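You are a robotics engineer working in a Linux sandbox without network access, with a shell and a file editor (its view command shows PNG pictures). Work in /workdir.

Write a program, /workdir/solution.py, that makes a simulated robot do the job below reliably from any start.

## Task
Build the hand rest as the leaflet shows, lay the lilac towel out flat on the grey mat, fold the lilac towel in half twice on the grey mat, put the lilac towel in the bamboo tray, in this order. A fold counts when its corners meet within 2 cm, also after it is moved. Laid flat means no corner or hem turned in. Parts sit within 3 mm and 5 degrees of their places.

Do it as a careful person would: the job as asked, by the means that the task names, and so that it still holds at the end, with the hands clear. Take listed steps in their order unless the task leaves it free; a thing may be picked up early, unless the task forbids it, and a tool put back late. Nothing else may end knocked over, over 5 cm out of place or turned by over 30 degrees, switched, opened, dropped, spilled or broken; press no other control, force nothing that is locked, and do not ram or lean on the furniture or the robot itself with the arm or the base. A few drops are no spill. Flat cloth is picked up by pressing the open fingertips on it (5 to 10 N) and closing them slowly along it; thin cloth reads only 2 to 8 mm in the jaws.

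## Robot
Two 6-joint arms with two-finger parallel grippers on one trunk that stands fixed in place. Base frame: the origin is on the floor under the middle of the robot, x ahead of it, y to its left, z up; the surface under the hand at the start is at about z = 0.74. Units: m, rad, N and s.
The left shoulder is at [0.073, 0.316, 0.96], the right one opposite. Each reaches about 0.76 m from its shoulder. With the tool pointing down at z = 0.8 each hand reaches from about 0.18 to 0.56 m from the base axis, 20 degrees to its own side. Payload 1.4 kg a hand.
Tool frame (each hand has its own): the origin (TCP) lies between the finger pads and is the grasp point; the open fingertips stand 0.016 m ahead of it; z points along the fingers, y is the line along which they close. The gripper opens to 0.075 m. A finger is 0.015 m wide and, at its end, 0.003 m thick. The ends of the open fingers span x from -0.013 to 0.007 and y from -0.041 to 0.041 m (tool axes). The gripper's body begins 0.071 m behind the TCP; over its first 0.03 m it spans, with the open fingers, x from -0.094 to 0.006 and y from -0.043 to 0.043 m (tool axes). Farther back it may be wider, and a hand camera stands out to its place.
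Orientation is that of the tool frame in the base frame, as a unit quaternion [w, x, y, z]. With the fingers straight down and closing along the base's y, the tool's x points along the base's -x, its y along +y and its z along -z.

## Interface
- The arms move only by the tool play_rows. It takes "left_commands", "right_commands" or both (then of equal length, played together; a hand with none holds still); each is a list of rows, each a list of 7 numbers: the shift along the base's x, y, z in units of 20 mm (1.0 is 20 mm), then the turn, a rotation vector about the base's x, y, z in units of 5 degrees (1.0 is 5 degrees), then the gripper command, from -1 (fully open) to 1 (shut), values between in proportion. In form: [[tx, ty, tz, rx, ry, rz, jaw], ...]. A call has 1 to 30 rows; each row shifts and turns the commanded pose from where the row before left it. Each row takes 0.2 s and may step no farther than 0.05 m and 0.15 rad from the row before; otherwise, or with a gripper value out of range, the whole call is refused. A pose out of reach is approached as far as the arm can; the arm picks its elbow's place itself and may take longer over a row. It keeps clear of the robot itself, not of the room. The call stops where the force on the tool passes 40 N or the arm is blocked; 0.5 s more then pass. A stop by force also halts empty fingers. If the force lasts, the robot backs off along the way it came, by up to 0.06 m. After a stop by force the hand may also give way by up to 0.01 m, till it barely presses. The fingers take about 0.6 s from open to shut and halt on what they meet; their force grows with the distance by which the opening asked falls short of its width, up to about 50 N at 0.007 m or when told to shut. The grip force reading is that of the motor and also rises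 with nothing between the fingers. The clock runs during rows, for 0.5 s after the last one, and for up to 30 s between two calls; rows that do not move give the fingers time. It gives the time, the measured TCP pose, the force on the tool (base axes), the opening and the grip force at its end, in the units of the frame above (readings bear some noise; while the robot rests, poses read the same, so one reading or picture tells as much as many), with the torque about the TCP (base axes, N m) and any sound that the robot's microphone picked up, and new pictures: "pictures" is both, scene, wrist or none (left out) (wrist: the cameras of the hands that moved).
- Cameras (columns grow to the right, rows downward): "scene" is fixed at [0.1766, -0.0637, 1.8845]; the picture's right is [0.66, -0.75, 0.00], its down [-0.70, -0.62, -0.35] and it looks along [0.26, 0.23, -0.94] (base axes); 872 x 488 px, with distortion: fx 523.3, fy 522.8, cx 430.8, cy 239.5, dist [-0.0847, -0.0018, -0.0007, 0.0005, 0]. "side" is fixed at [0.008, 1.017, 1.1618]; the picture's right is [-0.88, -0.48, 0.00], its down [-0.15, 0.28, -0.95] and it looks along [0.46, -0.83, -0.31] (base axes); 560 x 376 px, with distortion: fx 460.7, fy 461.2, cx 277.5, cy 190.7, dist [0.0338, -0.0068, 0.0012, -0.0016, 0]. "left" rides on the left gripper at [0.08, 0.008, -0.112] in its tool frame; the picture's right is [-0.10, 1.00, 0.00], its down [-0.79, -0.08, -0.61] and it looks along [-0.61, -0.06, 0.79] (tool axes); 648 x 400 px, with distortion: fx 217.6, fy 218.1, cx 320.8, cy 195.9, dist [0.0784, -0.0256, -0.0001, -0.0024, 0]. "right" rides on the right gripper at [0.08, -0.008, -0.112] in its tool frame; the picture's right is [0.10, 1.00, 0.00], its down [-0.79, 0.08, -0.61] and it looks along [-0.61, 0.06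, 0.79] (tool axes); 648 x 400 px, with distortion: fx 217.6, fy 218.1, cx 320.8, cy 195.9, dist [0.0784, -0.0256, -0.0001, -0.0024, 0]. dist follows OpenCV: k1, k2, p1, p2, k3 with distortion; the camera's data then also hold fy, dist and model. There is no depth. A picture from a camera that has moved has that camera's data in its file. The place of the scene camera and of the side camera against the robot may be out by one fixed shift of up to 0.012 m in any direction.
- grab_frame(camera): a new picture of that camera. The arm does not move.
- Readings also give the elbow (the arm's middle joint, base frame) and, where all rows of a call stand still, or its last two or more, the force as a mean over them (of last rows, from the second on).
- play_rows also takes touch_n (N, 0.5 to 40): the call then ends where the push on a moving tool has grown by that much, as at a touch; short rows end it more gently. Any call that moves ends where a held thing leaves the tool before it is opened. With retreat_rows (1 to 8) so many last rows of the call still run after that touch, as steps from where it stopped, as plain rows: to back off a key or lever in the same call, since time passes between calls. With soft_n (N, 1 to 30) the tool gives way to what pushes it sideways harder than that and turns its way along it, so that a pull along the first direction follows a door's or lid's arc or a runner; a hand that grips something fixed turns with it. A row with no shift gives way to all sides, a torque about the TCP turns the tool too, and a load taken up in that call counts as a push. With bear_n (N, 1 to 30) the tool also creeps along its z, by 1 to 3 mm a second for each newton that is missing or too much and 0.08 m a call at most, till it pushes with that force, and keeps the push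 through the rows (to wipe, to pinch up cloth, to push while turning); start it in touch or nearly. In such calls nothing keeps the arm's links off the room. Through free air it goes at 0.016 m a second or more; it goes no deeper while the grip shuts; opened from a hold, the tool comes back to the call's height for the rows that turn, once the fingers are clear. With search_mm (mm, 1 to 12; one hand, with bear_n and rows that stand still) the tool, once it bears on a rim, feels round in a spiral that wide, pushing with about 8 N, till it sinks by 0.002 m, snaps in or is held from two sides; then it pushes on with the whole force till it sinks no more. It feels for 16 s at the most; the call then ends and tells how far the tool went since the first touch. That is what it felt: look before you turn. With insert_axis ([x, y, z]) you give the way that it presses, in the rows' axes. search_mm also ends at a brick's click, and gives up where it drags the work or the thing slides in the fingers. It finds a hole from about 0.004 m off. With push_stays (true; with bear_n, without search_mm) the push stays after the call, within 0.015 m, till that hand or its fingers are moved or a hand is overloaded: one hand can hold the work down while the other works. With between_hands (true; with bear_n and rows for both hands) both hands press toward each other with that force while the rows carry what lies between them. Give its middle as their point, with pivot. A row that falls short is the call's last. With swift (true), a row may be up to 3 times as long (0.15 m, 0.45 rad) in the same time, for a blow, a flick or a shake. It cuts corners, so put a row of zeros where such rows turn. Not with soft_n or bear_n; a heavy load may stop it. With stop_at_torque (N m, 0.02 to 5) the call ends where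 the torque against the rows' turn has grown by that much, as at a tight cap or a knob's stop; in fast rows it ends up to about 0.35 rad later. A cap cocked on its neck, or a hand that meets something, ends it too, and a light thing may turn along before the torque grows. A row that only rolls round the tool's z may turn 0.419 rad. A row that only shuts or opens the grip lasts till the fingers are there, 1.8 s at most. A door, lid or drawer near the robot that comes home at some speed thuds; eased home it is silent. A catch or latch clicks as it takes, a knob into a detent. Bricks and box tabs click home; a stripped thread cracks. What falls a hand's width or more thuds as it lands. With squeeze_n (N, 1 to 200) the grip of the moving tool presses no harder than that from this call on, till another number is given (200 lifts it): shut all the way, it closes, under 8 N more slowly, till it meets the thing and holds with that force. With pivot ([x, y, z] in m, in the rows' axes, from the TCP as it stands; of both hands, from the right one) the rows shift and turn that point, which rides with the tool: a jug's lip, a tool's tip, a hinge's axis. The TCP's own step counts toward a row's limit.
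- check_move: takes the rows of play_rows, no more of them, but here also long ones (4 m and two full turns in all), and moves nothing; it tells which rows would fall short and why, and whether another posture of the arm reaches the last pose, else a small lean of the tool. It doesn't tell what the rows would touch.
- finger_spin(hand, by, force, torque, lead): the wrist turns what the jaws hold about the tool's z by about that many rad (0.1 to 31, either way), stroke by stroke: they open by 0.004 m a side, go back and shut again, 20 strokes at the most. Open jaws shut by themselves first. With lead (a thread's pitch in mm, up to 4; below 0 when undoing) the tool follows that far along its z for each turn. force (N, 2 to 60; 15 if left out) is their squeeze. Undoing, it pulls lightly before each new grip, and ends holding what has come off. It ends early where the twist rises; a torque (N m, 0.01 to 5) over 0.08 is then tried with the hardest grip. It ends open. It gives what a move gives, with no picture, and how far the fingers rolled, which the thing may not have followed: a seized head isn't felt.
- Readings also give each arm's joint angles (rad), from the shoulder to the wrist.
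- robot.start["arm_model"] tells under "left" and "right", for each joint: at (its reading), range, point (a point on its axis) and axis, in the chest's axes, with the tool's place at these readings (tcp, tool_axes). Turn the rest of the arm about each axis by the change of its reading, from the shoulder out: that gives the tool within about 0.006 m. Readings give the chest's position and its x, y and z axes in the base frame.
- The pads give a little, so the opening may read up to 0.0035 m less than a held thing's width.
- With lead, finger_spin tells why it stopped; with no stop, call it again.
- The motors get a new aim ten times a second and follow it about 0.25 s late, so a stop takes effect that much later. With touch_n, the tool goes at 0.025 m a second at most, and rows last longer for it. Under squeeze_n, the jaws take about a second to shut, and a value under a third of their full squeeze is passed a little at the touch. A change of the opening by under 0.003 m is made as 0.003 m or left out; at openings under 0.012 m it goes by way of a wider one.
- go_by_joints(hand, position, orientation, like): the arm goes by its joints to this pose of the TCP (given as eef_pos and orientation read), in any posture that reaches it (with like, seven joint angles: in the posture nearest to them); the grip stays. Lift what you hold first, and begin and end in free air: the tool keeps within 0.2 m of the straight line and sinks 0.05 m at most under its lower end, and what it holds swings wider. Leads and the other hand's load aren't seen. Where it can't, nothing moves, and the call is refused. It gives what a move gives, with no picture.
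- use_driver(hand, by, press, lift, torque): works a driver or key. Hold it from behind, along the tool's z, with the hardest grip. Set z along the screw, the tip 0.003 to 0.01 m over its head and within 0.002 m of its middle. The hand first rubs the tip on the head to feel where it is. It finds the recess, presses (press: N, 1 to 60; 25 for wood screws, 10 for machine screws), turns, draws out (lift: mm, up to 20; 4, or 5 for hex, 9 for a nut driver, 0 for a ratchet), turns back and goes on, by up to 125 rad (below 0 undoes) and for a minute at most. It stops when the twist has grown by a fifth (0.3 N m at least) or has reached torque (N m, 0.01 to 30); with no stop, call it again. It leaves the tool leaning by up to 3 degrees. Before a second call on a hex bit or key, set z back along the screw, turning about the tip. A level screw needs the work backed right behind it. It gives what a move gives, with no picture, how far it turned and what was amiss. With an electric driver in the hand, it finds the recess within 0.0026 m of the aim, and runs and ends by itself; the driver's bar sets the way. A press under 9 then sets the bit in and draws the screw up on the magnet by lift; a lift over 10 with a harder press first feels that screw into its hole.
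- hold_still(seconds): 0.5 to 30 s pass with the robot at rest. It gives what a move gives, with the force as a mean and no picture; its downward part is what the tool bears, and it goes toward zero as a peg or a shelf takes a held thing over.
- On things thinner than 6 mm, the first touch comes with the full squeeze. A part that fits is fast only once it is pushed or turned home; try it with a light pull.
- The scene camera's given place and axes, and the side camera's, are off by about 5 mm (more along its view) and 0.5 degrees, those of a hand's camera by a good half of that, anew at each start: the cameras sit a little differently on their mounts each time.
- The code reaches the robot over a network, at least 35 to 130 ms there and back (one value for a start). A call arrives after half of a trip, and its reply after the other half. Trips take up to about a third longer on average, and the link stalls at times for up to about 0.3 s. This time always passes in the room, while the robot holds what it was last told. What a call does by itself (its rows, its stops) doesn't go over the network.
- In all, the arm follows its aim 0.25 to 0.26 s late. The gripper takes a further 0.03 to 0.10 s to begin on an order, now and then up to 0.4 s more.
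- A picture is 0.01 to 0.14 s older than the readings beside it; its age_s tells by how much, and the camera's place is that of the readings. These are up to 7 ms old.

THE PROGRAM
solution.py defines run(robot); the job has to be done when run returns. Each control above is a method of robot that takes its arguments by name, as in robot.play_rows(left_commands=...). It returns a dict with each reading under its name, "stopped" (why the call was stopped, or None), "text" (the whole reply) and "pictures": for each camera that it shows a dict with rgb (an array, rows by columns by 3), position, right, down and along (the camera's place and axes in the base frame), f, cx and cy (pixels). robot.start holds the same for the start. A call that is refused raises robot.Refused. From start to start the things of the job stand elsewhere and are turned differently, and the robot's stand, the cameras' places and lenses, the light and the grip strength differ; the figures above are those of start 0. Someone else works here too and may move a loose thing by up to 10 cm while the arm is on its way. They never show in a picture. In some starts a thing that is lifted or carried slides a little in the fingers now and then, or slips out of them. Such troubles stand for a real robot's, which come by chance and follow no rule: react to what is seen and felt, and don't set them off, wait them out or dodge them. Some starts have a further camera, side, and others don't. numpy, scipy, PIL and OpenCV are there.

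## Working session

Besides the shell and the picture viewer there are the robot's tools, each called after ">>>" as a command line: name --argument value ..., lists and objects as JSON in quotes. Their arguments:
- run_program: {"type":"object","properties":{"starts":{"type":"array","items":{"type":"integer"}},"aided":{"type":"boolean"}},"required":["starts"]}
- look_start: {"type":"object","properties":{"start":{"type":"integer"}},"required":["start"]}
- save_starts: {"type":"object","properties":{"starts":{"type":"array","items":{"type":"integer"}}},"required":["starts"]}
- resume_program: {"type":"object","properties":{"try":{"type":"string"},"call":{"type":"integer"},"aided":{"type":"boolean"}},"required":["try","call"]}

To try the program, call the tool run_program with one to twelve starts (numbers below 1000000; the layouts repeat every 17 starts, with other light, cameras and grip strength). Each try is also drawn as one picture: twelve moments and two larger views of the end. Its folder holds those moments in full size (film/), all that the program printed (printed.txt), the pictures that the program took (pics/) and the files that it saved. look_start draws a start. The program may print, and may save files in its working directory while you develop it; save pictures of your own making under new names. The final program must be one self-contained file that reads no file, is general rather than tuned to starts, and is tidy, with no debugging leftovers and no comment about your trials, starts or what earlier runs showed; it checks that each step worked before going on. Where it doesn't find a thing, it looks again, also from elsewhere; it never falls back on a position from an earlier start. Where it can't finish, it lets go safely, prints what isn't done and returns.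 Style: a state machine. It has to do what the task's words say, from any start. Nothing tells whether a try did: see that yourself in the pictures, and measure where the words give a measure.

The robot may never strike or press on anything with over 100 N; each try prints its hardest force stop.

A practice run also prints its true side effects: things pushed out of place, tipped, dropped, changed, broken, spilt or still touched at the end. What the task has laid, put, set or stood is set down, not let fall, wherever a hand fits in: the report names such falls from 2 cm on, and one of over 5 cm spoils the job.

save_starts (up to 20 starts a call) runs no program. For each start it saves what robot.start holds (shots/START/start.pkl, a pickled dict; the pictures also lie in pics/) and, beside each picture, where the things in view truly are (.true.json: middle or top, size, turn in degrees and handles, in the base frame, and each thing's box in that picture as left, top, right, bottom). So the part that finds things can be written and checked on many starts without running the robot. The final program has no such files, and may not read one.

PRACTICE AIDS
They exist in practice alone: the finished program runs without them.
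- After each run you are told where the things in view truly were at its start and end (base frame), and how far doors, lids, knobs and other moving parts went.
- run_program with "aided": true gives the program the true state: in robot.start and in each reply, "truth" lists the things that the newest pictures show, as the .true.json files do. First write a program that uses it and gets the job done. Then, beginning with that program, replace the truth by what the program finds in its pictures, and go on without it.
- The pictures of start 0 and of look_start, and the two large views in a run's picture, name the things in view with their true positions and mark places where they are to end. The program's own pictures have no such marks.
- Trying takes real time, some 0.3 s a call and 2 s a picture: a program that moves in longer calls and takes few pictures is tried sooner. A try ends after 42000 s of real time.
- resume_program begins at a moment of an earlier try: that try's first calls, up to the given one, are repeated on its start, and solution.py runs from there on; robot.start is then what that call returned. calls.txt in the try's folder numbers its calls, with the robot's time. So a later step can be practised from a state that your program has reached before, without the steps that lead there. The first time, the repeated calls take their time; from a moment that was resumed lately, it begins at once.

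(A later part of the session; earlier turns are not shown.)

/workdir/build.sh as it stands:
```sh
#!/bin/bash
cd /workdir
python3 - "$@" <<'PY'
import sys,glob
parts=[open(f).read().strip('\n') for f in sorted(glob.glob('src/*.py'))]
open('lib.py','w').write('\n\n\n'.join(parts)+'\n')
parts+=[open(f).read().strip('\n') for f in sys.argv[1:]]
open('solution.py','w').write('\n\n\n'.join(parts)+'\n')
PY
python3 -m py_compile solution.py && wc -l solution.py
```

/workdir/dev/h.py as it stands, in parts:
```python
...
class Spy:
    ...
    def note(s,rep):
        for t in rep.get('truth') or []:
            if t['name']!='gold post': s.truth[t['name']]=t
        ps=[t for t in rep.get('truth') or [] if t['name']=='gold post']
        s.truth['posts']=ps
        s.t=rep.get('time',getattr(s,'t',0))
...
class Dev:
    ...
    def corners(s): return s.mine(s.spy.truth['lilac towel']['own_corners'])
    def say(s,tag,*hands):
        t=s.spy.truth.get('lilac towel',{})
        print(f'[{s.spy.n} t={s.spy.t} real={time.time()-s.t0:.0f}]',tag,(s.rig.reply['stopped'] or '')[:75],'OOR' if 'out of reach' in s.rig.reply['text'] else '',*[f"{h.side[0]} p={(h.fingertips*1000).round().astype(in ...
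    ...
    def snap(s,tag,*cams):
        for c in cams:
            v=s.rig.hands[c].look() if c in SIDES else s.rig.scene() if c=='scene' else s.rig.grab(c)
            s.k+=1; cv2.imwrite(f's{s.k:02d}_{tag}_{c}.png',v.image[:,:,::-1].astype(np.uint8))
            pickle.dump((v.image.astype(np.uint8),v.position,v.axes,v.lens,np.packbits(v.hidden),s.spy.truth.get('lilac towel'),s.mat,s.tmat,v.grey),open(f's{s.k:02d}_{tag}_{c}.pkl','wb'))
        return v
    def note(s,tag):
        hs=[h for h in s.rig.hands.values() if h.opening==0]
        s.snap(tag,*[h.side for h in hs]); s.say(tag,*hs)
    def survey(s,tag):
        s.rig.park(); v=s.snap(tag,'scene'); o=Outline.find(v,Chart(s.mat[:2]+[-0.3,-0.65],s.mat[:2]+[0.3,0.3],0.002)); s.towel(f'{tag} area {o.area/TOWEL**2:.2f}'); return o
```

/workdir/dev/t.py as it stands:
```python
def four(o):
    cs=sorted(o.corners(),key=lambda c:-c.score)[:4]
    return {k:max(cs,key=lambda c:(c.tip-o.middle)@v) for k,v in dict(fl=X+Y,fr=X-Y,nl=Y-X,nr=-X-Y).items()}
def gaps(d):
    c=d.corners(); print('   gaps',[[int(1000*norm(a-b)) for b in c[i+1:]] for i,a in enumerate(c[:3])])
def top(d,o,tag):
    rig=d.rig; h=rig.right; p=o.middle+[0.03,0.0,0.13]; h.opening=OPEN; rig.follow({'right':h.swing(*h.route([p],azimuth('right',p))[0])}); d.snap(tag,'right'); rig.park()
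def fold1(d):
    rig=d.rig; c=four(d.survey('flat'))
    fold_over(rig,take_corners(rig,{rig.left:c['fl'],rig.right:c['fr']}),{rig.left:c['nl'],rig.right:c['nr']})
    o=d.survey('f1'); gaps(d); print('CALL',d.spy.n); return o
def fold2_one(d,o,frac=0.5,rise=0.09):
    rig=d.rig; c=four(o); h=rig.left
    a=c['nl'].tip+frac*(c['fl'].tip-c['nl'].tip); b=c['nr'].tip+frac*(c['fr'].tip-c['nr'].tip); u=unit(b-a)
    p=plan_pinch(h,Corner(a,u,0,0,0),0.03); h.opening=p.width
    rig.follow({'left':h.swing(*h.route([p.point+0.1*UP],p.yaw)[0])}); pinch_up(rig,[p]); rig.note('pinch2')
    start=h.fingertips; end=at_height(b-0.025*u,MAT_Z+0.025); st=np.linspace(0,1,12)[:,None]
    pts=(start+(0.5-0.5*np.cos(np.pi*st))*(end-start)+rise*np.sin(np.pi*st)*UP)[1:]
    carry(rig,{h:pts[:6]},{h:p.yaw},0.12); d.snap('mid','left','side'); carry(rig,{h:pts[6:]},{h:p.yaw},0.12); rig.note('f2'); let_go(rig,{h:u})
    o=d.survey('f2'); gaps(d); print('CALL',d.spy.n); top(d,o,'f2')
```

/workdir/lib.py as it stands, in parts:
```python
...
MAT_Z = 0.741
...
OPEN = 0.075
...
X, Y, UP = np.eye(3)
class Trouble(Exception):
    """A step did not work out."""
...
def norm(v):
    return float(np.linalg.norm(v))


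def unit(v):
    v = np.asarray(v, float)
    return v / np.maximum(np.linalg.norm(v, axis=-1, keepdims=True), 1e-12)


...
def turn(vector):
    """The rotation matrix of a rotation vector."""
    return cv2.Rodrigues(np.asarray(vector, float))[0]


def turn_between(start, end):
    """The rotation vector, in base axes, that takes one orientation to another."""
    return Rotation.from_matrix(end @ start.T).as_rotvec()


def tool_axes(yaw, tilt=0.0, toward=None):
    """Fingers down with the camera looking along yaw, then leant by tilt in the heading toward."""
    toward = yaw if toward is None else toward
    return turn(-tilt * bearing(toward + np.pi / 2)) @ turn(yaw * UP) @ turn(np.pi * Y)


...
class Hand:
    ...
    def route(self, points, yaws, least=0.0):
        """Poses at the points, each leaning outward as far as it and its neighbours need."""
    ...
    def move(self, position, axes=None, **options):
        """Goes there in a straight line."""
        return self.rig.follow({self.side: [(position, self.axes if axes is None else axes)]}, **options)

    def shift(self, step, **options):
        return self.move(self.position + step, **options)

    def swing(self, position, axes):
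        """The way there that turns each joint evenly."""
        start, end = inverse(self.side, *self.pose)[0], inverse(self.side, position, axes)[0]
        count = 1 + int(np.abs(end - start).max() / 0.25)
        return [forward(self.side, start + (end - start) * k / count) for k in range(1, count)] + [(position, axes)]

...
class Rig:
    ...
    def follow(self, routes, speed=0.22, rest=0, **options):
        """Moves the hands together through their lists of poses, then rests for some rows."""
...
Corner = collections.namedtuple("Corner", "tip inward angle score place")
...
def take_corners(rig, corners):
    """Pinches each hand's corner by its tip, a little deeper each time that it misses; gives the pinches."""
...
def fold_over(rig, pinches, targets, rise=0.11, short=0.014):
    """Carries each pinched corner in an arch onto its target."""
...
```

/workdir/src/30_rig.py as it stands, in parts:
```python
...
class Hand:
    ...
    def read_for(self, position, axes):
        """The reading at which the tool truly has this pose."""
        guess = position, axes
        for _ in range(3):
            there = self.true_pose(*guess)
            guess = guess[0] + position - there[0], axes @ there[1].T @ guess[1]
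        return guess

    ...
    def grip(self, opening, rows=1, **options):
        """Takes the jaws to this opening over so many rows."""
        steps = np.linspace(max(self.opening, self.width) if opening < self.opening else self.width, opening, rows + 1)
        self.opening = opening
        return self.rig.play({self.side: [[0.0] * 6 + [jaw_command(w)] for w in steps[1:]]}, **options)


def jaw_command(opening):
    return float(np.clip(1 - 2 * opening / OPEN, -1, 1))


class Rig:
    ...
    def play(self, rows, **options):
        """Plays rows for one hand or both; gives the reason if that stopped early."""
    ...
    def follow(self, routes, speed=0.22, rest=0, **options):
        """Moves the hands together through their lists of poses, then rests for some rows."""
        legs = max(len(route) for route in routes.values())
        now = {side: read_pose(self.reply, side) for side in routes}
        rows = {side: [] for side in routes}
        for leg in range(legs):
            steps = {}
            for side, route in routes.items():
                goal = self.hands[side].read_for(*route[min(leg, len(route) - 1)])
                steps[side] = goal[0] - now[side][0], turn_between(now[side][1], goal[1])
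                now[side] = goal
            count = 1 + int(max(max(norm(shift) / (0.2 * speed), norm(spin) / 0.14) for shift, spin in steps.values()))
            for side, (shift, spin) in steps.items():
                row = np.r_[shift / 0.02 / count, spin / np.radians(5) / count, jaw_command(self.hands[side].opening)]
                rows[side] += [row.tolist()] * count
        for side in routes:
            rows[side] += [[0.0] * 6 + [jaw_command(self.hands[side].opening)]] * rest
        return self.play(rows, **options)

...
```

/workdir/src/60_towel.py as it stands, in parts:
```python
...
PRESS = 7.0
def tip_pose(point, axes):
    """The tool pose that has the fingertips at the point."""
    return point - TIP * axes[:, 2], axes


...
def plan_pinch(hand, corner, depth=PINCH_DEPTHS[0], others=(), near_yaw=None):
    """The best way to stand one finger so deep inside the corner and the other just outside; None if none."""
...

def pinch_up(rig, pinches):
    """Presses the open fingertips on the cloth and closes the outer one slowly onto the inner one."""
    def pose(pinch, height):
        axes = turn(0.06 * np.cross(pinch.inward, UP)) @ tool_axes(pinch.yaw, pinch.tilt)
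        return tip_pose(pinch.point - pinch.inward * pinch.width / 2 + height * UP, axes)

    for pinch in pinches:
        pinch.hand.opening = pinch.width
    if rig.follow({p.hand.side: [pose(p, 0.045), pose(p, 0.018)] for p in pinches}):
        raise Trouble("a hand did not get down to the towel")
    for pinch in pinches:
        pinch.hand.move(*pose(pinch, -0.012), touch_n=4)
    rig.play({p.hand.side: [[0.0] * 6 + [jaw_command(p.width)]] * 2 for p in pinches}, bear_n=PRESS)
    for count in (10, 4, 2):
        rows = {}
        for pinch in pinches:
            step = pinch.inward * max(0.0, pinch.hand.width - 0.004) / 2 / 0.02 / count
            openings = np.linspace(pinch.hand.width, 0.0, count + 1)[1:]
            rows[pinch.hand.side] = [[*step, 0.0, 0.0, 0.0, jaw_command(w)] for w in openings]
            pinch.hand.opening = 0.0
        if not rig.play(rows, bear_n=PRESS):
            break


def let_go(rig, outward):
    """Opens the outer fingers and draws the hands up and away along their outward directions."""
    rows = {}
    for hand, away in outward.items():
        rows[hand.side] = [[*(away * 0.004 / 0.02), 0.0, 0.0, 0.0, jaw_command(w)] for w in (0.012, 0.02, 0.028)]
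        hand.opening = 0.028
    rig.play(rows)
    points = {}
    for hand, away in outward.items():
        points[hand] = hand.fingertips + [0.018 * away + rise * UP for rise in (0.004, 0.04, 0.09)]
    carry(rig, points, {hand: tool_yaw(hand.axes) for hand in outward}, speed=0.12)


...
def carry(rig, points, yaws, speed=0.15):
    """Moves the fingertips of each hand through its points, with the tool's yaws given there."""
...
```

>>> resume_program --try "009_start7" --call 67 --aided true

```text
start 7: the program ran to its end; ended at 184 s after 38 calls; force stops 0; side effects: none; picture: runs/012_start7/film.png
truly, at the start (base frame, m): hand rest foot middle [0.443, 0.247, 0.749], turned -165.0 degrees; wrist cushion middle [0.509, 0.427, 0.76], turned 13.0 degrees; gold post middle [0.282, 0.334, 0.772], turned 173.0 degrees; gold post middle [0.312, 0.422, 0.772], turned 31.0 degrees; gold post middle [0.301, 0.253, 0.772], turned -93.0 degrees; lilac towel middle [0.416, -0.357, 0.761], its own corners [[0.507, -0.294, 0.743], [0.453, -0.402, 0.743], [0.451, -0.466, 0.748], [0.314, -0.263, 0.75]], 32% lying open; grey mat top [0.462, 0.0, 0.741], turned -90.0 degrees; tray top [0.627, -0.33, 0.745], turned -90.0 degrees
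truly, at the end (base frame, m): hand rest foot middle [0.443, 0.247, 0.749], turned -165.0 degrees; wrist cushion middle [0.509, 0.427, 0.76], turned 13.0 degrees; gold post middle [0.282, 0.334, 0.772], turned 173.0 degrees; gold post middle [0.312, 0.422, 0.772], turned 31.0 degrees; gold post middle [0.301, 0.253, 0.772], turned -93.0 degrees; lilac towel middle [0.356, -0.084, 0.754], its own corners [[0.287, -0.143, 0.75], [0.287, -0.145, 0.744], [0.288, -0.147, 0.761], [0.292, -0.174, 0.744]], 29% lying open; grey mat top [0.462, 0.0, 0.741], turned -90.0 degrees; tray top [0.627, -0.33, 0.745], turned -90.0 degrees
   towel flat area 1.02 open 0.99 top 0.754 [[588, -146, 745], [295, -143, 744], [293, 143, 752], [583, 150, 754]] sides [293. 286. 290. 296.]
[13 t=133.2 real=40] pinched   l p=[575 136 752] w=2.5 f=[ 1  0 -1] r p=[ 574 -130  751] w=2.1 f=[-1  0  0]
[16 t=138.5 real=67] folded   l p=[316 137 756] w=2.3 f=[0 0 2] r p=[ 317 -133  757] w=2.1 f=[-1 -1  1]
   towel f1 area 0.53 open 0.5 top 0.761 [[295, -146, 755], [295, -144, 744], [293, 144, 750], [292, 146, 757]] sides [ 11. 288.   7. 292.]
   gaps [[11, 290, 292], [288, 290], [7]]
CALL 20
[26 t=158.5 real=111] pinch2   l p=[362 120 744] w=4.4 f=[2 1 9]
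[31 t=164.6 real=144] f2   l p=[ 364 -124  768] w=4.2 f=[-2  3  2]
   towel f2 area 0.29 open 0.29 top 0.783 [[295, -143, 750], [295, -145, 744], [296, -147, 761], [299, -174, 744]] sides [ 6. 17. 32. 32.]
   gaps [[6, 11, 31], [17, 29], [32]]
CALL 35
```

```bash
cd /workdir && rm my/a.png; python3 dev/crop.py 4 400 $(ls runs/012_start7/s*.png | tail -7); tail -1 runs/012_start7/calls.txt
```

```text
105 183.6 s play_rows
```

View /workdir/my/a.png

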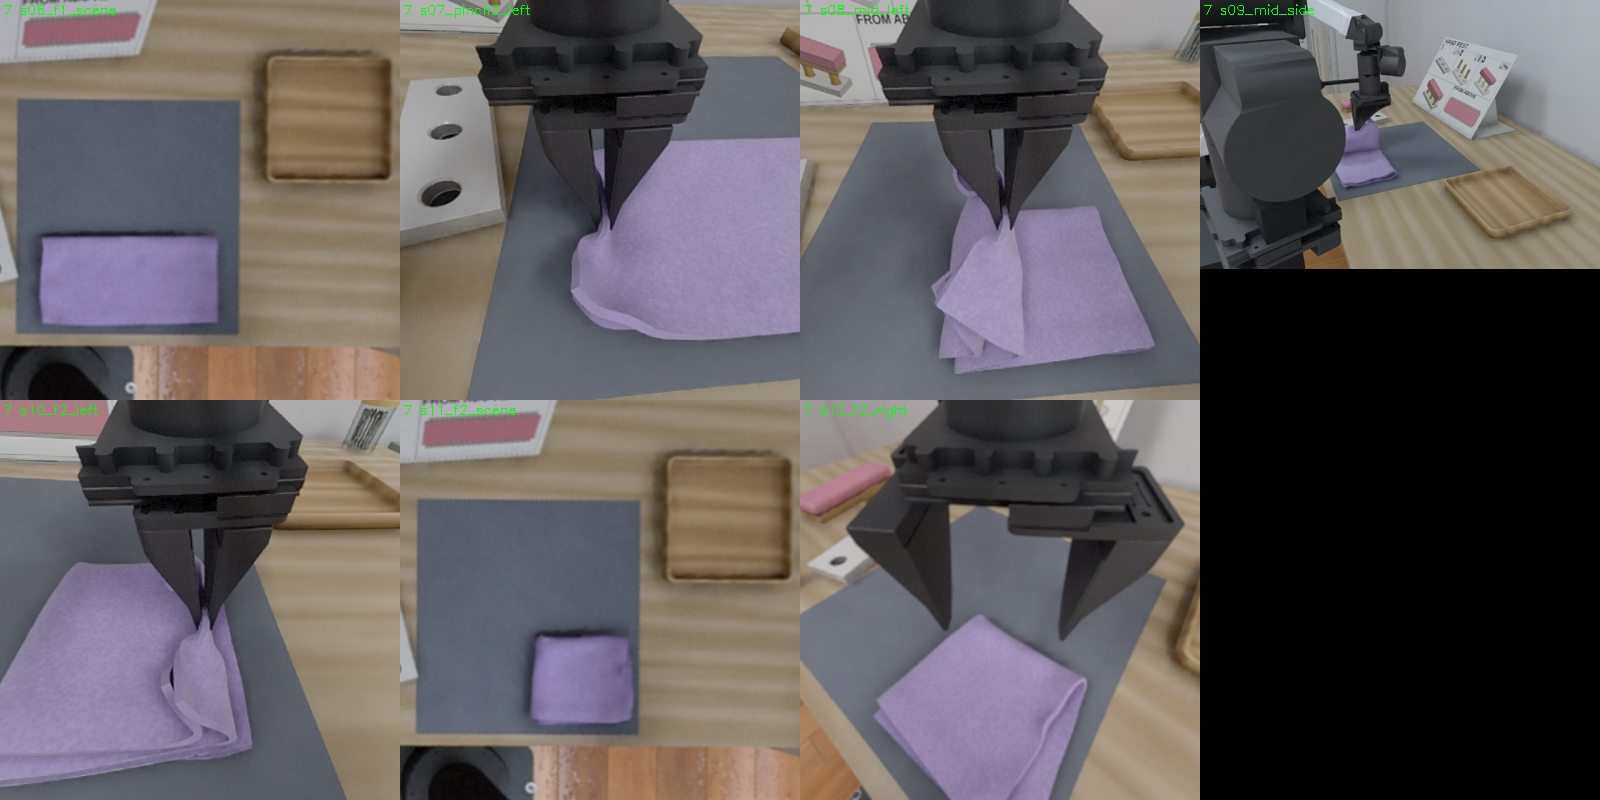

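```bash
cd /workdir
cat >> dev/h.py <<'E'
def variant():
    n=0
    while True:
        try: os.mkdir(f'/workdir/my/var/{n}'); return n
        except FileExistsError: n+=1
E
cat > dev/e5.py <<'E'
def run(robot):
    d=Dev(robot,park=False); rig=d.rig; v=variant(); o=d.survey('f1'); c=four(o); print('variant',v)
    if v==0: fold2_one(d,o,0.2)
    if v==1:
        fold_over(rig,take_corners(rig,{rig.left:c['nl']}),{rig.left:c['nr']},0.1,0.01)
        o=d.survey('f2'); gaps(d); top(d,o,'f2')
    if v==2:
        ps=take_corners(rig,{rig.left:c['nl'],rig.right:c['fl']})
        fold_over(rig,ps,{rig.left:c['nr'],rig.right:c['fr']},0.1,0.01)
        o=d.survey('f2'); gaps(d); top(d,o,'f2')
E
rm -rf my/var; mkdir my/var; ./build.sh dev/h.py dev/t.py dev/e5.py
```

```text
1039 solution.py
```

>>> resume_program --try "012_start7" --call 87 --aided true

```text
start 7: the program ran to its end; ended at 184 s after 20 calls; force stops 0; side effects: none; picture: runs/013_start7/film.png
truly, at the start (base frame, m): hand rest foot middle [0.443, 0.247, 0.749], turned -165.0 degrees; wrist cushion middle [0.509, 0.427, 0.76], turned 13.0 degrees; gold post middle [0.282, 0.334, 0.772], turned 173.0 degrees; gold post middle [0.312, 0.422, 0.772], turned 31.0 degrees; gold post middle [0.301, 0.253, 0.772], turned -93.0 degrees; lilac towel middle [0.416, -0.357, 0.761], its own corners [[0.507, -0.294, 0.743], [0.453, -0.402, 0.743], [0.451, -0.466, 0.748], [0.314, -0.263, 0.75]], 32% lying open; grey mat top [0.462, 0.0, 0.741], turned -90.0 degrees; tray top [0.627, -0.33, 0.745], turned -90.0 degrees
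truly, at the end (base frame, m): hand rest foot middle [0.443, 0.247, 0.749], turned -165.0 degrees; wrist cushion middle [0.509, 0.427, 0.76], turned 13.0 degrees; gold post middle [0.282, 0.334, 0.772], turned 173.0 degrees; gold post middle [0.312, 0.422, 0.772], turned 31.0 degrees; gold post middle [0.301, 0.253, 0.772], turned -93.0 degrees; lilac towel middle [0.351, -0.08, 0.756], its own corners [[0.284, -0.14, 0.75], [0.287, -0.145, 0.744], [0.292, -0.148, 0.766], [0.296, -0.18, 0.744]], 26% lying open; grey mat top [0.462, 0.0, 0.741], turned -90.0 degrees; tray top [0.627, -0.33, 0.745], turned -90.0 degrees
   towel f1 area 0.53 open 0.5 top 0.761 [[295, -146, 755], [295, -144, 744], [293, 144, 750], [292, 146, 757]] sides [ 11. 288.   7. 292.]
variant 0
[8 t=159.4 real=33] pinch2   l p=[319 123 746] w=6.7 f=[ 0  3 10]
[13 t=165.5 real=65] f2   l p=[ 322 -130  769] w=6.7 f=[-2  2  1]
   towel f2 area 0.27 open 0.26 top 0.794 [[292, -140, 750], [295, -145, 744], [300, -148, 766], [303, -180, 744]] sides [ 8. 23. 39. 42.]
   gaps [[8, 19, 42], [22, 36], [39]]
CALL 17
```

>>> resume_program --try "012_start7" --call 87 --aided true

```text
start 7: the program ran to its end; ended at 186 s after 19 calls; force stops 0; side effects: none; picture: runs/014_start7/film.png
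truly, at the start (base frame, m): hand rest foot middle [0.443, 0.247, 0.749], turned -165.0 degrees; wrist cushion middle [0.509, 0.427, 0.76], turned 13.0 degrees; gold post middle [0.282, 0.334, 0.772], turned 173.0 degrees; gold post middle [0.312, 0.422, 0.772], turned 31.0 degrees; gold post middle [0.301, 0.253, 0.772], turned -93.0 degrees; lilac towel middle [0.416, -0.357, 0.761], its own corners [[0.507, -0.294, 0.743], [0.453, -0.402, 0.743], [0.451, -0.466, 0.748], [0.314, -0.263, 0.75]], 32% lying open; grey mat top [0.462, 0.0, 0.741], turned -90.0 degrees; tray top [0.627, -0.33, 0.745], turned -90.0 degrees
truly, at the end (base frame, m): hand rest foot middle [0.443, 0.247, 0.749], turned -165.0 degrees; wrist cushion middle [0.509, 0.427, 0.76], turned 13.0 degrees; gold post middle [0.282, 0.334, 0.772], turned 173.0 degrees; gold post middle [0.312, 0.422, 0.772], turned 31.0 degrees; gold post middle [0.301, 0.253, 0.772], turned -93.0 degrees; lilac towel middle [0.343, -0.042, 0.752], its own corners [[0.287, -0.145, 0.752], [0.287, -0.145, 0.744], [0.259, 0.112, 0.749], [0.282, -0.144, 0.764]], 37% lying open; grey mat top [0.462, 0.0, 0.741], turned -90.0 degrees; tray top [0.627, -0.33, 0.745], turned -90.0 degrees
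   towel f1 area 0.53 open 0.5 top 0.761 [[295, -146, 755], [295, -144, 744], [293, 144, 750], [292, 146, 757]] sides [ 11. 288.   7. 292.]
variant 1
[10 t=160.7 real=36] pinched   l p=[313 134 756] w=3.4 f=[ 0 -1 -1]
[12 t=165.9 real=60] folded   l p=[ 302 -131  755] w=2.9 f=[-1  4  2]
   towel f2 area 0.39 open 0.37 top 0.776 [[295, -145, 752], [295, -145, 744], [268, 112, 749], [290, -144, 764]] sides [  8. 259. 257.  13.]
   gaps [[8, 258, 13], [258, 20], [257]]
```

>>> resume_program --try "012_start7" --call 87 --aided true

```text
start 7: the program crashed; ended at 156 s after 3 calls; force stops 0; side effects: none; picture: runs/015_start7/film.png
truly, at the start (base frame, m): hand rest foot middle [0.443, 0.247, 0.749], turned -165.0 degrees; wrist cushion middle [0.509, 0.427, 0.76], turned 13.0 degrees; gold post middle [0.282, 0.334, 0.772], turned 173.0 degrees; gold post middle [0.312, 0.422, 0.772], turned 31.0 degrees; gold post middle [0.301, 0.253, 0.772], turned -93.0 degrees; lilac towel middle [0.416, -0.357, 0.761], its own corners [[0.507, -0.294, 0.743], [0.453, -0.402, 0.743], [0.451, -0.466, 0.748], [0.314, -0.263, 0.75]], 32% lying open; grey mat top [0.462, 0.0, 0.741], turned -90.0 degrees; tray top [0.627, -0.33, 0.745], turned -90.0 degrees
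truly, at the end (base frame, m): hand rest foot middle [0.443, 0.247, 0.749], turned -165.0 degrees; wrist cushion middle [0.509, 0.427, 0.76], turned 13.0 degrees; gold post middle [0.282, 0.334, 0.772], turned 173.0 degrees; gold post middle [0.312, 0.422, 0.772], turned 31.0 degrees; gold post middle [0.301, 0.253, 0.772], turned -93.0 degrees; lilac towel middle [0.355, 0.001, 0.748], its own corners [[0.287, -0.146, 0.755], [0.287, -0.144, 0.744], [0.284, 0.144, 0.75], [0.283, 0.146, 0.757]], 50% lying open; grey mat top [0.462, 0.0, 0.741], turned -90.0 degrees; tray top [0.627, -0.33, 0.745], turned -90.0 degrees; leaflet middle [0.82, 0.201, 0.873], turned -86.0 degrees; bamboo tray middle [0.627, -0.33, 0.752], turned -90.0 degrees
   towel f1 area 0.53 open 0.5 top 0.761 [[295, -146, 755], [295, -144, 744], [293, 144, 750], [292, 146, 757]] sides [ 11. 288.   7. 292.]
variant 2
   !! 3 ['right hand out of reach, approached as far as the arm can: row 28 (row 28: the arm would meet the other arm; short by 0.004 m and 0.017 rad)']
Traceback (most recent call last):
  File "solution.py", line 1037, in run
    ps=take_corners(rig,{rig.left:c['nl'],rig.right:c['fl']})
  File "solution.py", line 847, in take_corners
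    raise Trouble("the hands cannot stand over the towel's corners")
<run_path>.Trouble: the hands cannot stand over the towel's corners
```

```bash
cd /workdir && rm my/a.png; python3 dev/crop.py 5 340 $(ls runs/013_start7/s*.png | grep -v side| tail -5) $(ls runs/014_start7/s*.png | tail -4)
```

```text
(no output)
```

View /workdir/my/a.png

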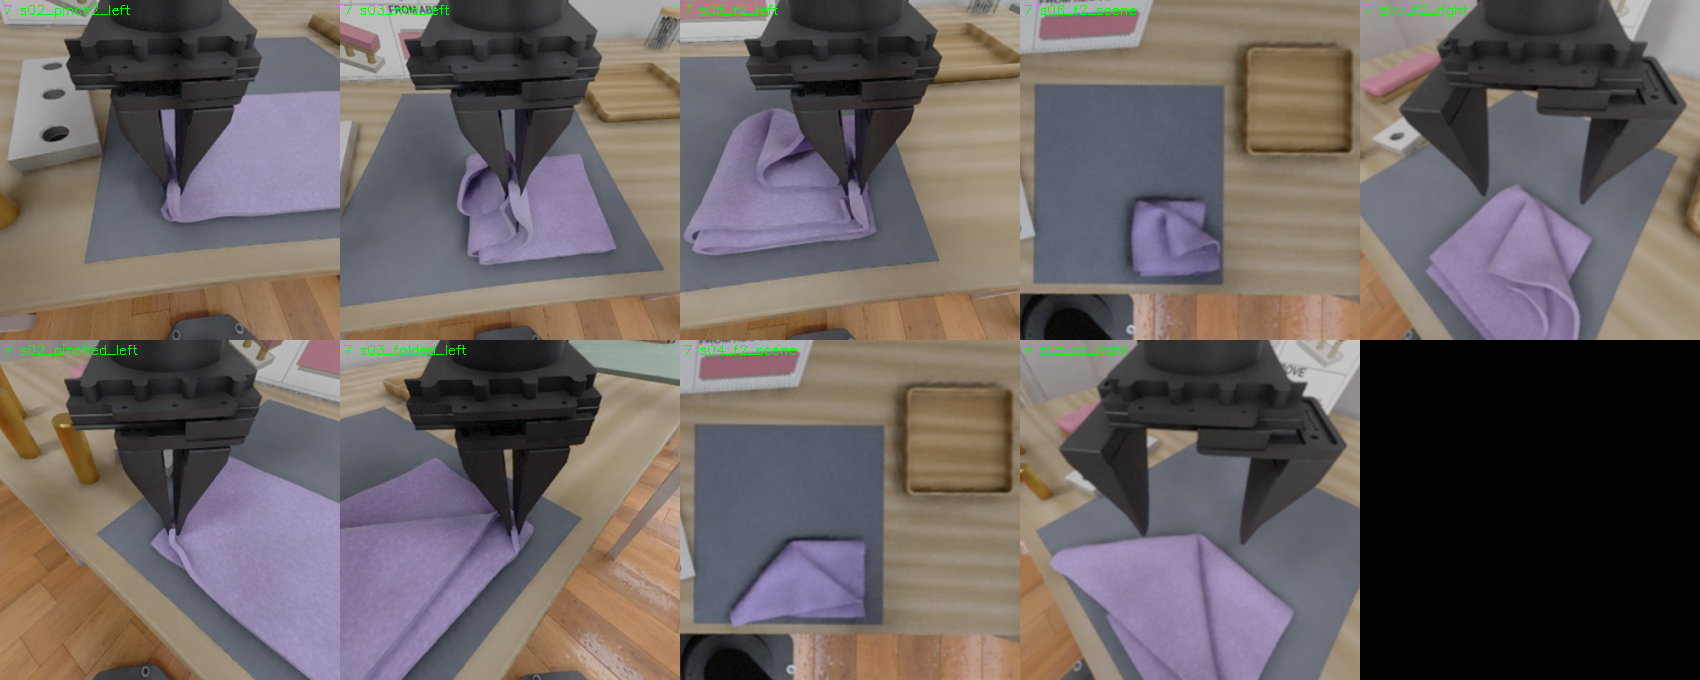

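```bash
cd /workdir && python3 - <<'E'
import cv2,numpy as np
fs=[('runs/012_start7/s07_pinch2_left.png',(200,120,420,380)),('runs/012_start7/s10_f2_left.png',(130,140,420,400)),('runs/013_start7/s05_f2_left.png',(110,110,400,370)),('runs/012_start7/s12_f2_right.png',(180,180,440,400))]
o=[]
for f,(a,b,c,d) in fs:
    im=cv2.imread(f)[::-1,::-1][b:d,a:c]; im=cv2.resize(im,None,fx=440/im.shape[0],fy=440/im.shape[0],interpolation=cv2.INTER_CUBIC)
    o.append(np.clip((im.astype(float)-50)*1.7,0,255).astype(np.uint8))
cv2.imwrite('my/a.png',np.hstack(o))
E
```

```text
(no output)
```

View /workdir/my/a.png

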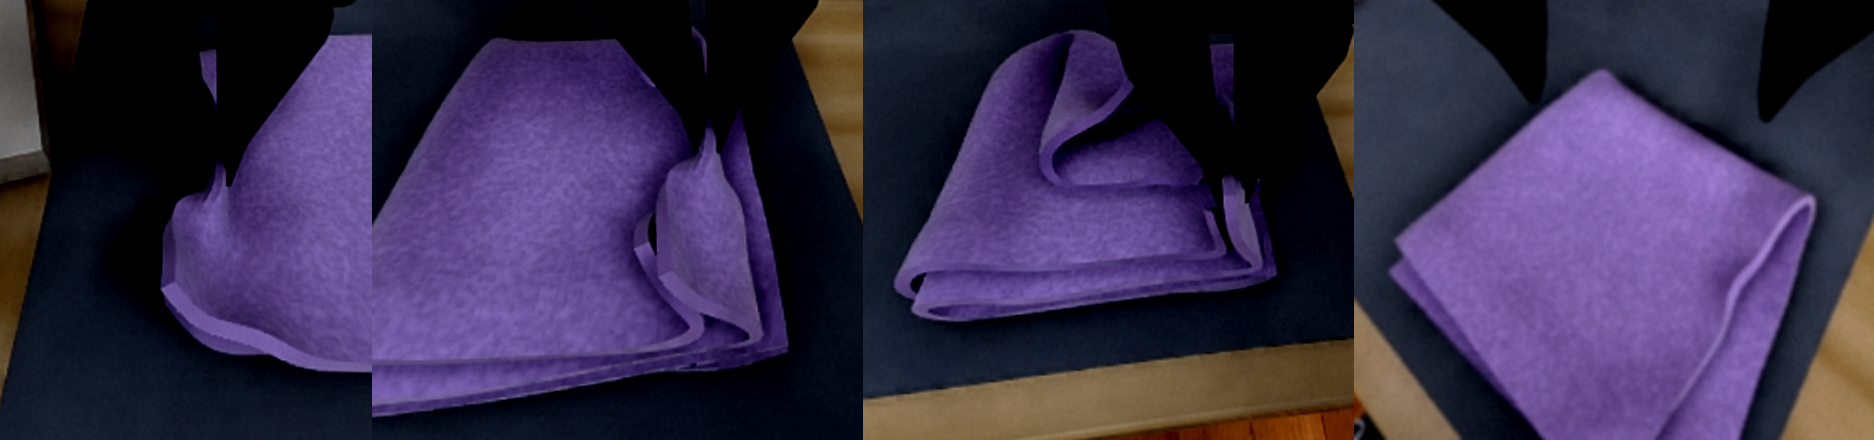

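```bash
cd /workdir && python3 - <<'E'
s=open('/workdir/src/60_towel.py').read()
s=s.replace("def pinch_up(rig, pinches):","def pinch_up(rig, pinches, lean=0.06):").replace("turn(0.06 * np.cross","turn(lean * np.cross")
s=s.replace("def let_go(rig, outward):","def let_go(rig, outward, sweep=0.018):").replace("[0.018 * away","[sweep * away")
open('/workdir/src/60_towel.py','w').write(s)
s=open('dev/t.py').read()
s=s.replace("def fold1(d):","def fold1(d,skew=0.0):").replace("{rig.left:c['nl'],rig.right:c['nr']})","{h:c[k]._replace(tip=c[k].tip-skew*Y) for h,k in ((rig.left,'nl'),(rig.right,'nr'))})")
s=s.replace("def fold2_one(d,o,frac=0.5,rise=0.09):","def fold2_one(d,o,frac=0.5,rise=0.09,depth=0.03,lean=0.06,high=0.025,sweep=0.018,short=0.025):").replace("0,0,0),0.03)","0,0,0),depth)").replace("pinch_up(rig,[p])","pinch_up(rig,[p],lean)").replace("b-0.025*u,MAT_Z+0.025","b-short*u,MAT_Z+high").replace("let_go(rig,{h:u})","let_go(rig,{h:u},sweep)").replace("d.snap('mid','left','side')","d.snap('mid','left')")
s=s.replace("print('   gaps',[[int(1000*norm(a-b)) for b in c[i+1:]] for i,a in enumerate(c[:3])])","print('   flat gaps',[[int(1000*norm((a-b)[:2])) for b in c[i+1:]] for i,a in enumerate(c[:3])])")
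open('dev/t.py','w').write(s)
E
cat > dev/e5.py <<'E'
def run(robot):
    d=Dev(robot,park=False); rig=d.rig; v=variant(); print('variant',v)
    if v==0: fold2_one(d,fold1(d,0.012))
    if v==1: fold2_one(d,d.survey('f1'),lean=0.2,depth=0.025,high=0.02,sweep=0.0)
    if v==2:
        o=d.survey('f2'); c=four(o); h=rig.right; h.opening=0.0
        for f in (0.1,0.35,0.6,0.85):
            p=c['nl'].tip+f*(c['fl'].tip-c['nl'].tip)-0.014*Y; R=h.route([p],1.57)[0][1]
            h.move(p+0.08*UP,R); h.move(p+0.05*UP,R); h.move(p,R,touch_n=8); d.say('press',h); h.move(p+0.08*UP,R)
        o=d.survey('pressed'); gaps(d); top(d,o,'pressed')
        c=d.corners(); k=Corner(c[2],unit(X+Y),0,0,0); p=plan_pinch(h,k,0.022); h.opening=p.width
        rig.follow({'right':h.swing(*h.route([p.point+0.1*UP],p.yaw)[0])}); pinch_up(rig,[p],0.0); rig.note('top')
        h.shift([0,-0.018,0.004],speed=0.05); let_go(rig,{h:-k.inward},0.005); o=d.survey('pulled'); gaps(d); top(d,o,'pulled')
E
rm -rf my/var; mkdir my/var; ./build.sh dev/h.py dev/t.py dev/e5.py
```

```text
1042 solution.py
```

>>> resume_program --try "009_start7" --call 67 --aided true

```text
start 7: the program ran to its end; ended at 183 s after 37 calls; force stops 0; side effects: none; picture: runs/016_start7/film.png
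truly, at the start (base frame, m): hand rest foot middle [0.443, 0.247, 0.749], turned -165.0 degrees; wrist cushion middle [0.509, 0.427, 0.76], turned 13.0 degrees; gold post middle [0.282, 0.334, 0.772], turned 173.0 degrees; gold post middle [0.312, 0.422, 0.772], turned 31.0 degrees; gold post middle [0.301, 0.253, 0.772], turned -93.0 degrees; lilac towel middle [0.416, -0.357, 0.761], its own corners [[0.507, -0.294, 0.743], [0.453, -0.402, 0.743], [0.451, -0.466, 0.748], [0.314, -0.263, 0.75]], 32% lying open; grey mat top [0.462, 0.0, 0.741], turned -90.0 degrees; tray top [0.627, -0.33, 0.745], turned -90.0 degrees
truly, at the end (base frame, m): hand rest foot middle [0.443, 0.247, 0.749], turned -165.0 degrees; wrist cushion middle [0.509, 0.427, 0.76], turned 13.0 degrees; gold post middle [0.282, 0.334, 0.772], turned 173.0 degrees; gold post middle [0.312, 0.422, 0.772], turned 31.0 degrees; gold post middle [0.301, 0.253, 0.772], turned -93.0 degrees; lilac towel middle [0.359, -0.086, 0.754], its own corners [[0.295, -0.156, 0.748], [0.286, -0.144, 0.744], [0.291, -0.149, 0.761], [0.295, -0.171, 0.748]], 28% lying open; grey mat top [0.462, 0.0, 0.741], turned -90.0 degrees; tray top [0.627, -0.33, 0.745], turned -90.0 degrees
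variant 0
   towel flat area 1.02 open 0.99 top 0.754 [[588, -146, 745], [295, -143, 744], [293, 143, 752], [583, 150, 754]] sides [293. 286. 290. 296.]
[13 t=133.1 real=40] pinched   l p=[576 136 751] w=2.3 f=[ 0  1 -1] r p=[ 575 -130  751] w=2.1 f=[-1  0  0]
[16 t=138.4 real=66] folded   l p=[319 123 757] w=2.1 f=[0 0 2] r p=[ 318 -144  757] w=2.1 f=[ 0 -1  1]
   towel f1 area 0.53 open 0.52 top 0.762 [[304, -156, 756], [295, -143, 744], [293, 144, 751], [292, 135, 755]] sides [ 20. 287.  10. 291.]
   flat gaps [[15, 300, 291], [287, 278], [9]]
CALL 20
[26 t=158.4 real=114] pinch2   l p=[361 119 745] w=4.6 f=[2 2 8]
[30 t=164.3 real=147] f2   l p=[ 369 -129  768] w=4.4 f=[-2  2  3]
   towel f2 area 0.28 open 0.28 top 0.781 [[303, -156, 748], [294, -144, 744], [299, -149, 761], [302, -171, 748]] sides [16. 18. 26. 15.]
   flat gaps [[14, 8, 15], [7, 28], [22]]
CALL 34
```

>>> resume_program --try "012_start7" --call 87 --aided true

```text
start 7: the program ran to its end; ended at 184 s after 19 calls; force stops 0; side effects: none; picture: runs/017_start7/film.png
truly, at the start (base frame, m): hand rest foot middle [0.443, 0.247, 0.749], turned -165.0 degrees; wrist cushion middle [0.509, 0.427, 0.76], turned 13.0 degrees; gold post middle [0.282, 0.334, 0.772], turned 173.0 degrees; gold post middle [0.312, 0.422, 0.772], turned 31.0 degrees; gold post middle [0.301, 0.253, 0.772], turned -93.0 degrees; lilac towel middle [0.416, -0.357, 0.761], its own corners [[0.507, -0.294, 0.743], [0.453, -0.402, 0.743], [0.451, -0.466, 0.748], [0.314, -0.263, 0.75]], 32% lying open; grey mat top [0.462, 0.0, 0.741], turned -90.0 degrees; tray top [0.627, -0.33, 0.745], turned -90.0 degrees
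truly, at the end (base frame, m): hand rest foot middle [0.443, 0.247, 0.749], turned -165.0 degrees; wrist cushion middle [0.509, 0.427, 0.76], turned 13.0 degrees; gold post middle [0.282, 0.334, 0.772], turned 173.0 degrees; gold post middle [0.312, 0.422, 0.772], turned 31.0 degrees; gold post middle [0.301, 0.253, 0.772], turned -93.0 degrees; lilac towel middle [0.357, -0.077, 0.754], its own corners [[0.286, -0.139, 0.751], [0.287, -0.145, 0.744], [0.295, -0.137, 0.763], [0.291, -0.163, 0.749]], 27% lying open; grey mat top [0.462, 0.0, 0.741], turned -90.0 degrees; tray top [0.627, -0.33, 0.745], turned -90.0 degrees
variant 1
   towel f1 area 0.53 open 0.5 top 0.761 [[295, -146, 755], [295, -144, 744], [293, 144, 750], [292, 146, 757]] sides [ 11. 288.   7. 292.]
[8 t=159.7 real=34] pinch2   l p=[359 127 748] w=4.0 f=[-2  4  9]
[12 t=165.6 real=62] f2   l p=[ 364 -124  764] w=4.0 f=[-2  3  3]
   towel f2 area 0.28 open 0.27 top 0.786 [[294, -139, 751], [295, -145, 744], [303, -137, 763], [299, -163, 749]] sides [ 9. 22. 30. 25.]
   flat gaps [[6, 9, 24], [11, 18], [26]]
CALL 16
```

>>> resume_program --try "012_start7" --call 105 --aided true

```text
start 7: the program ran to its end; ended at 239 s after 37 calls; force stops 0; side effects: none; picture: runs/018_start7/film.png
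truly, at the start (base frame, m): hand rest foot middle [0.443, 0.247, 0.749], turned -165.0 degrees; wrist cushion middle [0.509, 0.427, 0.76], turned 13.0 degrees; gold post middle [0.282, 0.334, 0.772], turned 173.0 degrees; gold post middle [0.312, 0.422, 0.772], turned 31.0 degrees; gold post middle [0.301, 0.253, 0.772], turned -93.0 degrees; lilac towel middle [0.416, -0.357, 0.761], its own corners [[0.507, -0.294, 0.743], [0.453, -0.402, 0.743], [0.451, -0.466, 0.748], [0.314, -0.263, 0.75]], 32% lying open; grey mat top [0.462, 0.0, 0.741], turned -90.0 degrees; tray top [0.627, -0.33, 0.745], turned -90.0 degrees
truly, at the end (base frame, m): hand rest foot middle [0.443, 0.247, 0.749], turned -165.0 degrees; wrist cushion middle [0.509, 0.427, 0.76], turned 13.0 degrees; gold post middle [0.282, 0.334, 0.772], turned 173.0 degrees; gold post middle [0.312, 0.422, 0.772], turned 31.0 degrees; gold post middle [0.301, 0.253, 0.772], turned -93.0 degrees; lilac towel middle [0.356, -0.087, 0.754], its own corners [[0.288, -0.143, 0.75], [0.287, -0.145, 0.744], [0.288, -0.158, 0.765], [0.293, -0.179, 0.746]], 28% lying open; grey mat top [0.462, 0.0, 0.741], turned -90.0 degrees; tray top [0.627, -0.33, 0.745], turned -90.0 degrees
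rad)"]
   !! 7 ["right hand out of reach, approached as far as the arm can: row 1 (row 1: the arm would meet the robot's body; short by 0.029 m and 0.14 rad)"]
   !! 8 ["right hand out of reach, approached as far as the arm can: row 1 (row 1: the arm would meet the robot's body; short by 0.03 m and 0.14 rad)"]
   !! 9 ["right hand out of reach, approached as far as the arm can: row 1 (row 1: the arm would meet the robot's body; short by 0.031 m and 0.14 rad)"]
[9 t=192.1 real=8] press  OOR r p=[ 205 -338  895] w=0.0 f=[0 0 1]
   !! 10 ["right hand out of reach, approached as far as the arm can: row 1 (row 1: the arm would meet the robot's body; short by 0.029 m and 0.14 rad)"]
   !! 11 ["right hand out of reach, approached as far as the arm can: row 1 (row 1: the arm would meet the robot's body; short by 0.029 m and 0.122 rad)"]
   !! 12 ["right hand out of reach, approached as far as the arm can: row 1 (row 1: the arm would meet the robot's body; short by 0.031 m and 0.14 rad)"]
   !! 13 ["right hand out of reach, approached as far as the arm can: row 1 (row 1: the arm would meet the robot's body; short by 0.033 m and 0.14 rad)"]
[13 t=195.5 real=11] press  OOR r p=[ 205 -338  895] w=0.0 f=[-1  0  0]
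   !! 14 ["right hand out of reach, approached as far as the arm can: row 1 (row 1: the arm would meet the robot's body; short by 0.03 m and 0.14 rad)"]
   !! 15 ["right hand out of reach, approached as far as the arm can: row 1 (row 1: the arm would meet the robot's body; short by 0.032 m and 0.14 rad)"]
   !! 16 ["right hand out of reach, approached as far as the arm can: row 1 (row 1: the arm would meet the robot's body; short by 0.034 m and 0.14 rad)"]
   !! 17 ["right hand out of reach, approached as far as the arm can: row 1 (row 1: the arm would meet the robot's body; short by 0.034 m and 0.14 rad)"]
[17 t=198.8 real=14] press  OOR r p=[ 205 -338  895] w=0.0 f=[ 0 -1  0]
   !! 18 ["right hand out of reach, approached as far as the arm can: row 1 (row 1: the arm would meet the robot's body; short by 0.033 m and 0.14 rad)"]
   towel pressed area 0.29 open 0.29 top 0.783 [[295, -143, 750], [295, -145, 744], [296, -147, 761], [299, -174, 744]] sides [ 6. 17. 32. 32.]
   flat gaps [[2, 4, 31], [2, 29], [27]]
[29 t=221.9 real=69] top   r p=[ 308 -133  747] w=2.3 f=[ 1 -2  8]
   towel pulled area 0.29 open 0.28 top 0.777 [[296, -143, 750], [295, -145, 744], [296, -158, 765], [300, -179, 746]] sides [ 6. 25. 29. 37.]
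   flat gaps [[2, 15, 36], [13, 34], [21]]
```

```bash
cd /workdir
python3 - <<'E'
s=open('/workdir/src/60_towel.py').read()
a=s.index('def pinch_up('); b=s.index('def let_go(')
s=s[:a]+'''def pinch_up(rig, pinches, thick=0.002):
    """Presses the inner fingertip on cloth this thick and slides the outer one slowly up to it along the table."""
    def pose(pinch, opening, height=0.0):
        lean = turn(np.arcsin(min(0.55, thick / (opening + 0.003))) * np.cross(pinch.inward, UP))
        return tip_pose(pinch.point + height * UP - lean @ pinch.inward * opening / 2,
                        lean @ tool_axes(pinch.yaw, pinch.tilt))

    for pinch in pinches:
        pinch.hand.opening = pinch.width
    if rig.follow({p.hand.side: [pose(p, p.width, 0.045), pose(p, p.width, 0.018 + 2 * thick)] for p in pinches}):
        raise Trouble("a hand did not get down to the towel")
    for pinch in pinches:
        pinch.hand.move(*pose(pinch, pinch.width, -0.012), touch_n=4)
    rig.play({p.hand.side: [row_for(0 * X, 0 * X, p.width)] * 2 for p in pinches}, bear_n=PRESS)
    rows, least = {}, 0.005 + 0.6 * thick
    for pinch in pinches:
        openings = least + (pinch.width - least) * np.linspace(1, 0, 11) ** 1.4
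        poses = [pinch.hand.read_for(*pose(pinch, opening)) for opening in openings]
        rows[pinch.hand.side] = [row_for(after[0] - before[0], turn_between(before[1], after[1]), opening)
                                 for before, after, opening in zip(poses, poses[1:], openings[1:])]
        pinch.hand.opening = 0.0
    rig.play(rows, bear_n=PRESS)
    rig.play({p.hand.side: [row_for(0 * X, 0 * X, 0.0)] * 2 for p in pinches})


'''+s[b:]
s=s.replace("[[*(away * 0.004 / 0.02), 0.0, 0.0, 0.0, jaw_command(w)] for w","[row_for(0.004 * away, 0 * X, w) for w")
open('/workdir/src/60_towel.py','w').write(s)
s=open('/workdir/src/30_rig.py').read()
s=s.replace('''def jaw_command(opening):
    return float(np.clip(1 - 2 * opening / OPEN, -1, 1))''','''def row_for(shift, spin, opening):
    """One row of play_rows from a shift (m), a rotation vector (rad) and the jaws' opening (m)."""
    return np.r_[shift / 0.02, spin / np.radians(5), np.clip(1 - 2 * opening / OPEN, -1, 1)].tolist()''')
s=s.replace("[[0.0] * 6 + [jaw_command(w)] for w in steps[1:]]","[row_for(0 * X, 0 * X, w) for w in steps[1:]]")
s=s.replace('''                row = np.r_[shift / 0.02 / count, spin / np.radians(5) / count, jaw_command(self.hands[side].opening)]
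                rows[side] += [row.tolist()] * count''','''                rows[side] += [row_for(shift / count, spin / count, self.hands[side].opening)] * count''')
s=s.replace("[[0.0] * 6 + [jaw_command(self.hands[side].opening)]] * rest","[row_for(0 * X, 0 * X, self.hands[side].opening)] * rest")
open('/workdir/src/30_rig.py','w').write(s)
s=open('dev/t.py').read()
s=s.replace("lean=0.06","lean=0.005").replace("carry(rig,{h:pts[:6]}","h.shift(0.02*UP); carry(rig,{h:pts[1:6]}")
open('dev/t.py','w').write(s)
E
grep -c jaw_command src/*; cat > dev/e5.py <<'E'
def run(robot):
    d=Dev(robot,park=False); rig=d.rig; v=variant(); print('variant',v); o=d.survey('f1')
    if v==0: fold2_one(d,o,depth=0.03,high=0.02,sweep=0.01,short=0.035)
    if v==1: fold2_one(d,o,depth=0.021,high=0.02,sweep=0.01,short=0.028)
E
rm -rf my/var; mkdir my/var; ./build.sh dev/h.py dev/t.py dev/e5.py
```

```text
src/00_head.py:0
src/10_geom.py:0
src/20_camera.py:0
src/30_rig.py:0
src/40_calib.py:0
src/50_towel_sight.py:0
src/60_towel.py:0
1034 solution.py
```

>>> resume_program --try "016_start7" --call 87 --aided true

```text
start 7: the program ran to its end; ended at 192 s after 21 calls; force stops 0; side effects: none; picture: runs/019_start7/film.png
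truly, at the start (base frame, m): hand rest foot middle [0.443, 0.247, 0.749], turned -165.0 degrees; wrist cushion middle [0.509, 0.427, 0.76], turned 13.0 degrees; gold post middle [0.282, 0.334, 0.772], turned 173.0 degrees; gold post middle [0.312, 0.422, 0.772], turned 31.0 degrees; gold post middle [0.301, 0.253, 0.772], turned -93.0 degrees; lilac towel middle [0.416, -0.357, 0.761], its own corners [[0.507, -0.294, 0.743], [0.453, -0.402, 0.743], [0.451, -0.466, 0.748], [0.314, -0.263, 0.75]], 32% lying open; grey mat top [0.462, 0.0, 0.741], turned -90.0 degrees; tray top [0.627, -0.33, 0.745], turned -90.0 degrees
truly, at the end (base frame, m): hand rest foot middle [0.443, 0.247, 0.749], turned -165.0 degrees; wrist cushion middle [0.509, 0.427, 0.76], turned 13.0 degrees; gold post middle [0.282, 0.334, 0.772], turned 173.0 degrees; gold post middle [0.312, 0.422, 0.772], turned 31.0 degrees; gold post middle [0.301, 0.253, 0.772], turned -93.0 degrees; lilac towel middle [0.359, -0.076, 0.753], its own corners [[0.295, -0.155, 0.752], [0.286, -0.144, 0.744], [0.295, -0.136, 0.763], [0.296, -0.154, 0.758]], 27% lying open; grey mat top [0.462, 0.0, 0.741], turned -90.0 degrees; tray top [0.627, -0.33, 0.745], turned -90.0 degrees
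variant 0
   towel f1 area 0.53 open 0.52 top 0.762 [[304, -156, 756], [295, -143, 744], [293, 144, 751], [292, 135, 755]] sides [ 20. 287.  10. 291.]
[9 t=166.2 real=80] pinch2   l p=[361 121 743] w=8.0 f=[0 2 4]
[14 t=173.6 real=124] f2   l p=[ 371 -119  764] w=4.2 f=[-2  2  1]
   towel f2 area 0.28 open 0.27 top 0.787 [[303, -155, 752], [294, -144, 744], [303, -136, 763], [304, -154, 758]] sides [16. 22. 19.  6.]
   flat gaps [[14, 19, 1], [12, 14], [18]]
CALL 18
```

>>> resume_program --try "016_start7" --call 87 --aided true

```text
start 7: the program ran to its end; ended at 187 s after 21 calls; force stops 0; side effects: none; picture: runs/020_start7/film.png
truly, at the start (base frame, m): hand rest foot middle [0.443, 0.247, 0.749], turned -165.0 degrees; wrist cushion middle [0.509, 0.427, 0.76], turned 13.0 degrees; gold post middle [0.282, 0.334, 0.772], turned 173.0 degrees; gold post middle [0.312, 0.422, 0.772], turned 31.0 degrees; gold post middle [0.301, 0.253, 0.772], turned -93.0 degrees; lilac towel middle [0.416, -0.357, 0.761], its own corners [[0.507, -0.294, 0.743], [0.453, -0.402, 0.743], [0.451, -0.466, 0.748], [0.314, -0.263, 0.75]], 32% lying open; grey mat top [0.462, 0.0, 0.741], turned -90.0 degrees; tray top [0.627, -0.33, 0.745], turned -90.0 degrees
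truly, at the end (base frame, m): hand rest foot middle [0.443, 0.247, 0.749], turned -165.0 degrees; wrist cushion middle [0.509, 0.427, 0.76], turned 13.0 degrees; gold post middle [0.282, 0.334, 0.772], turned 173.0 degrees; gold post middle [0.312, 0.422, 0.772], turned 31.0 degrees; gold post middle [0.301, 0.253, 0.772], turned -93.0 degrees; lilac towel middle [0.361, -0.078, 0.754], its own corners [[0.295, -0.153, 0.753], [0.286, -0.144, 0.744], [0.304, -0.142, 0.765], [0.296, -0.158, 0.759]], 28% lying open; grey mat top [0.462, 0.0, 0.741], turned -90.0 degrees; tray top [0.627, -0.33, 0.745], turned -90.0 degrees
variant 1
   towel f1 area 0.53 open 0.52 top 0.762 [[304, -156, 756], [295, -143, 744], [293, 144, 751], [292, 135, 755]] sides [ 20. 287.  10. 291.]
[9 t=161.7 real=45] pinch2   l p=[357 130 747] w=4.0 f=[0 2 7]
[14 t=168.4 real=81] f2   l p=[ 369 -124  764] w=3.6 f=[-2  3  2]
   towel f2 area 0.28 open 0.28 top 0.785 [[303, -153, 753], [294, -144, 744], [312, -142, 765], [304, -158, 759]] sides [16. 28. 19.  8.]
   flat gaps [[12, 14, 5], [18, 17], [17]]
CALL 18
```

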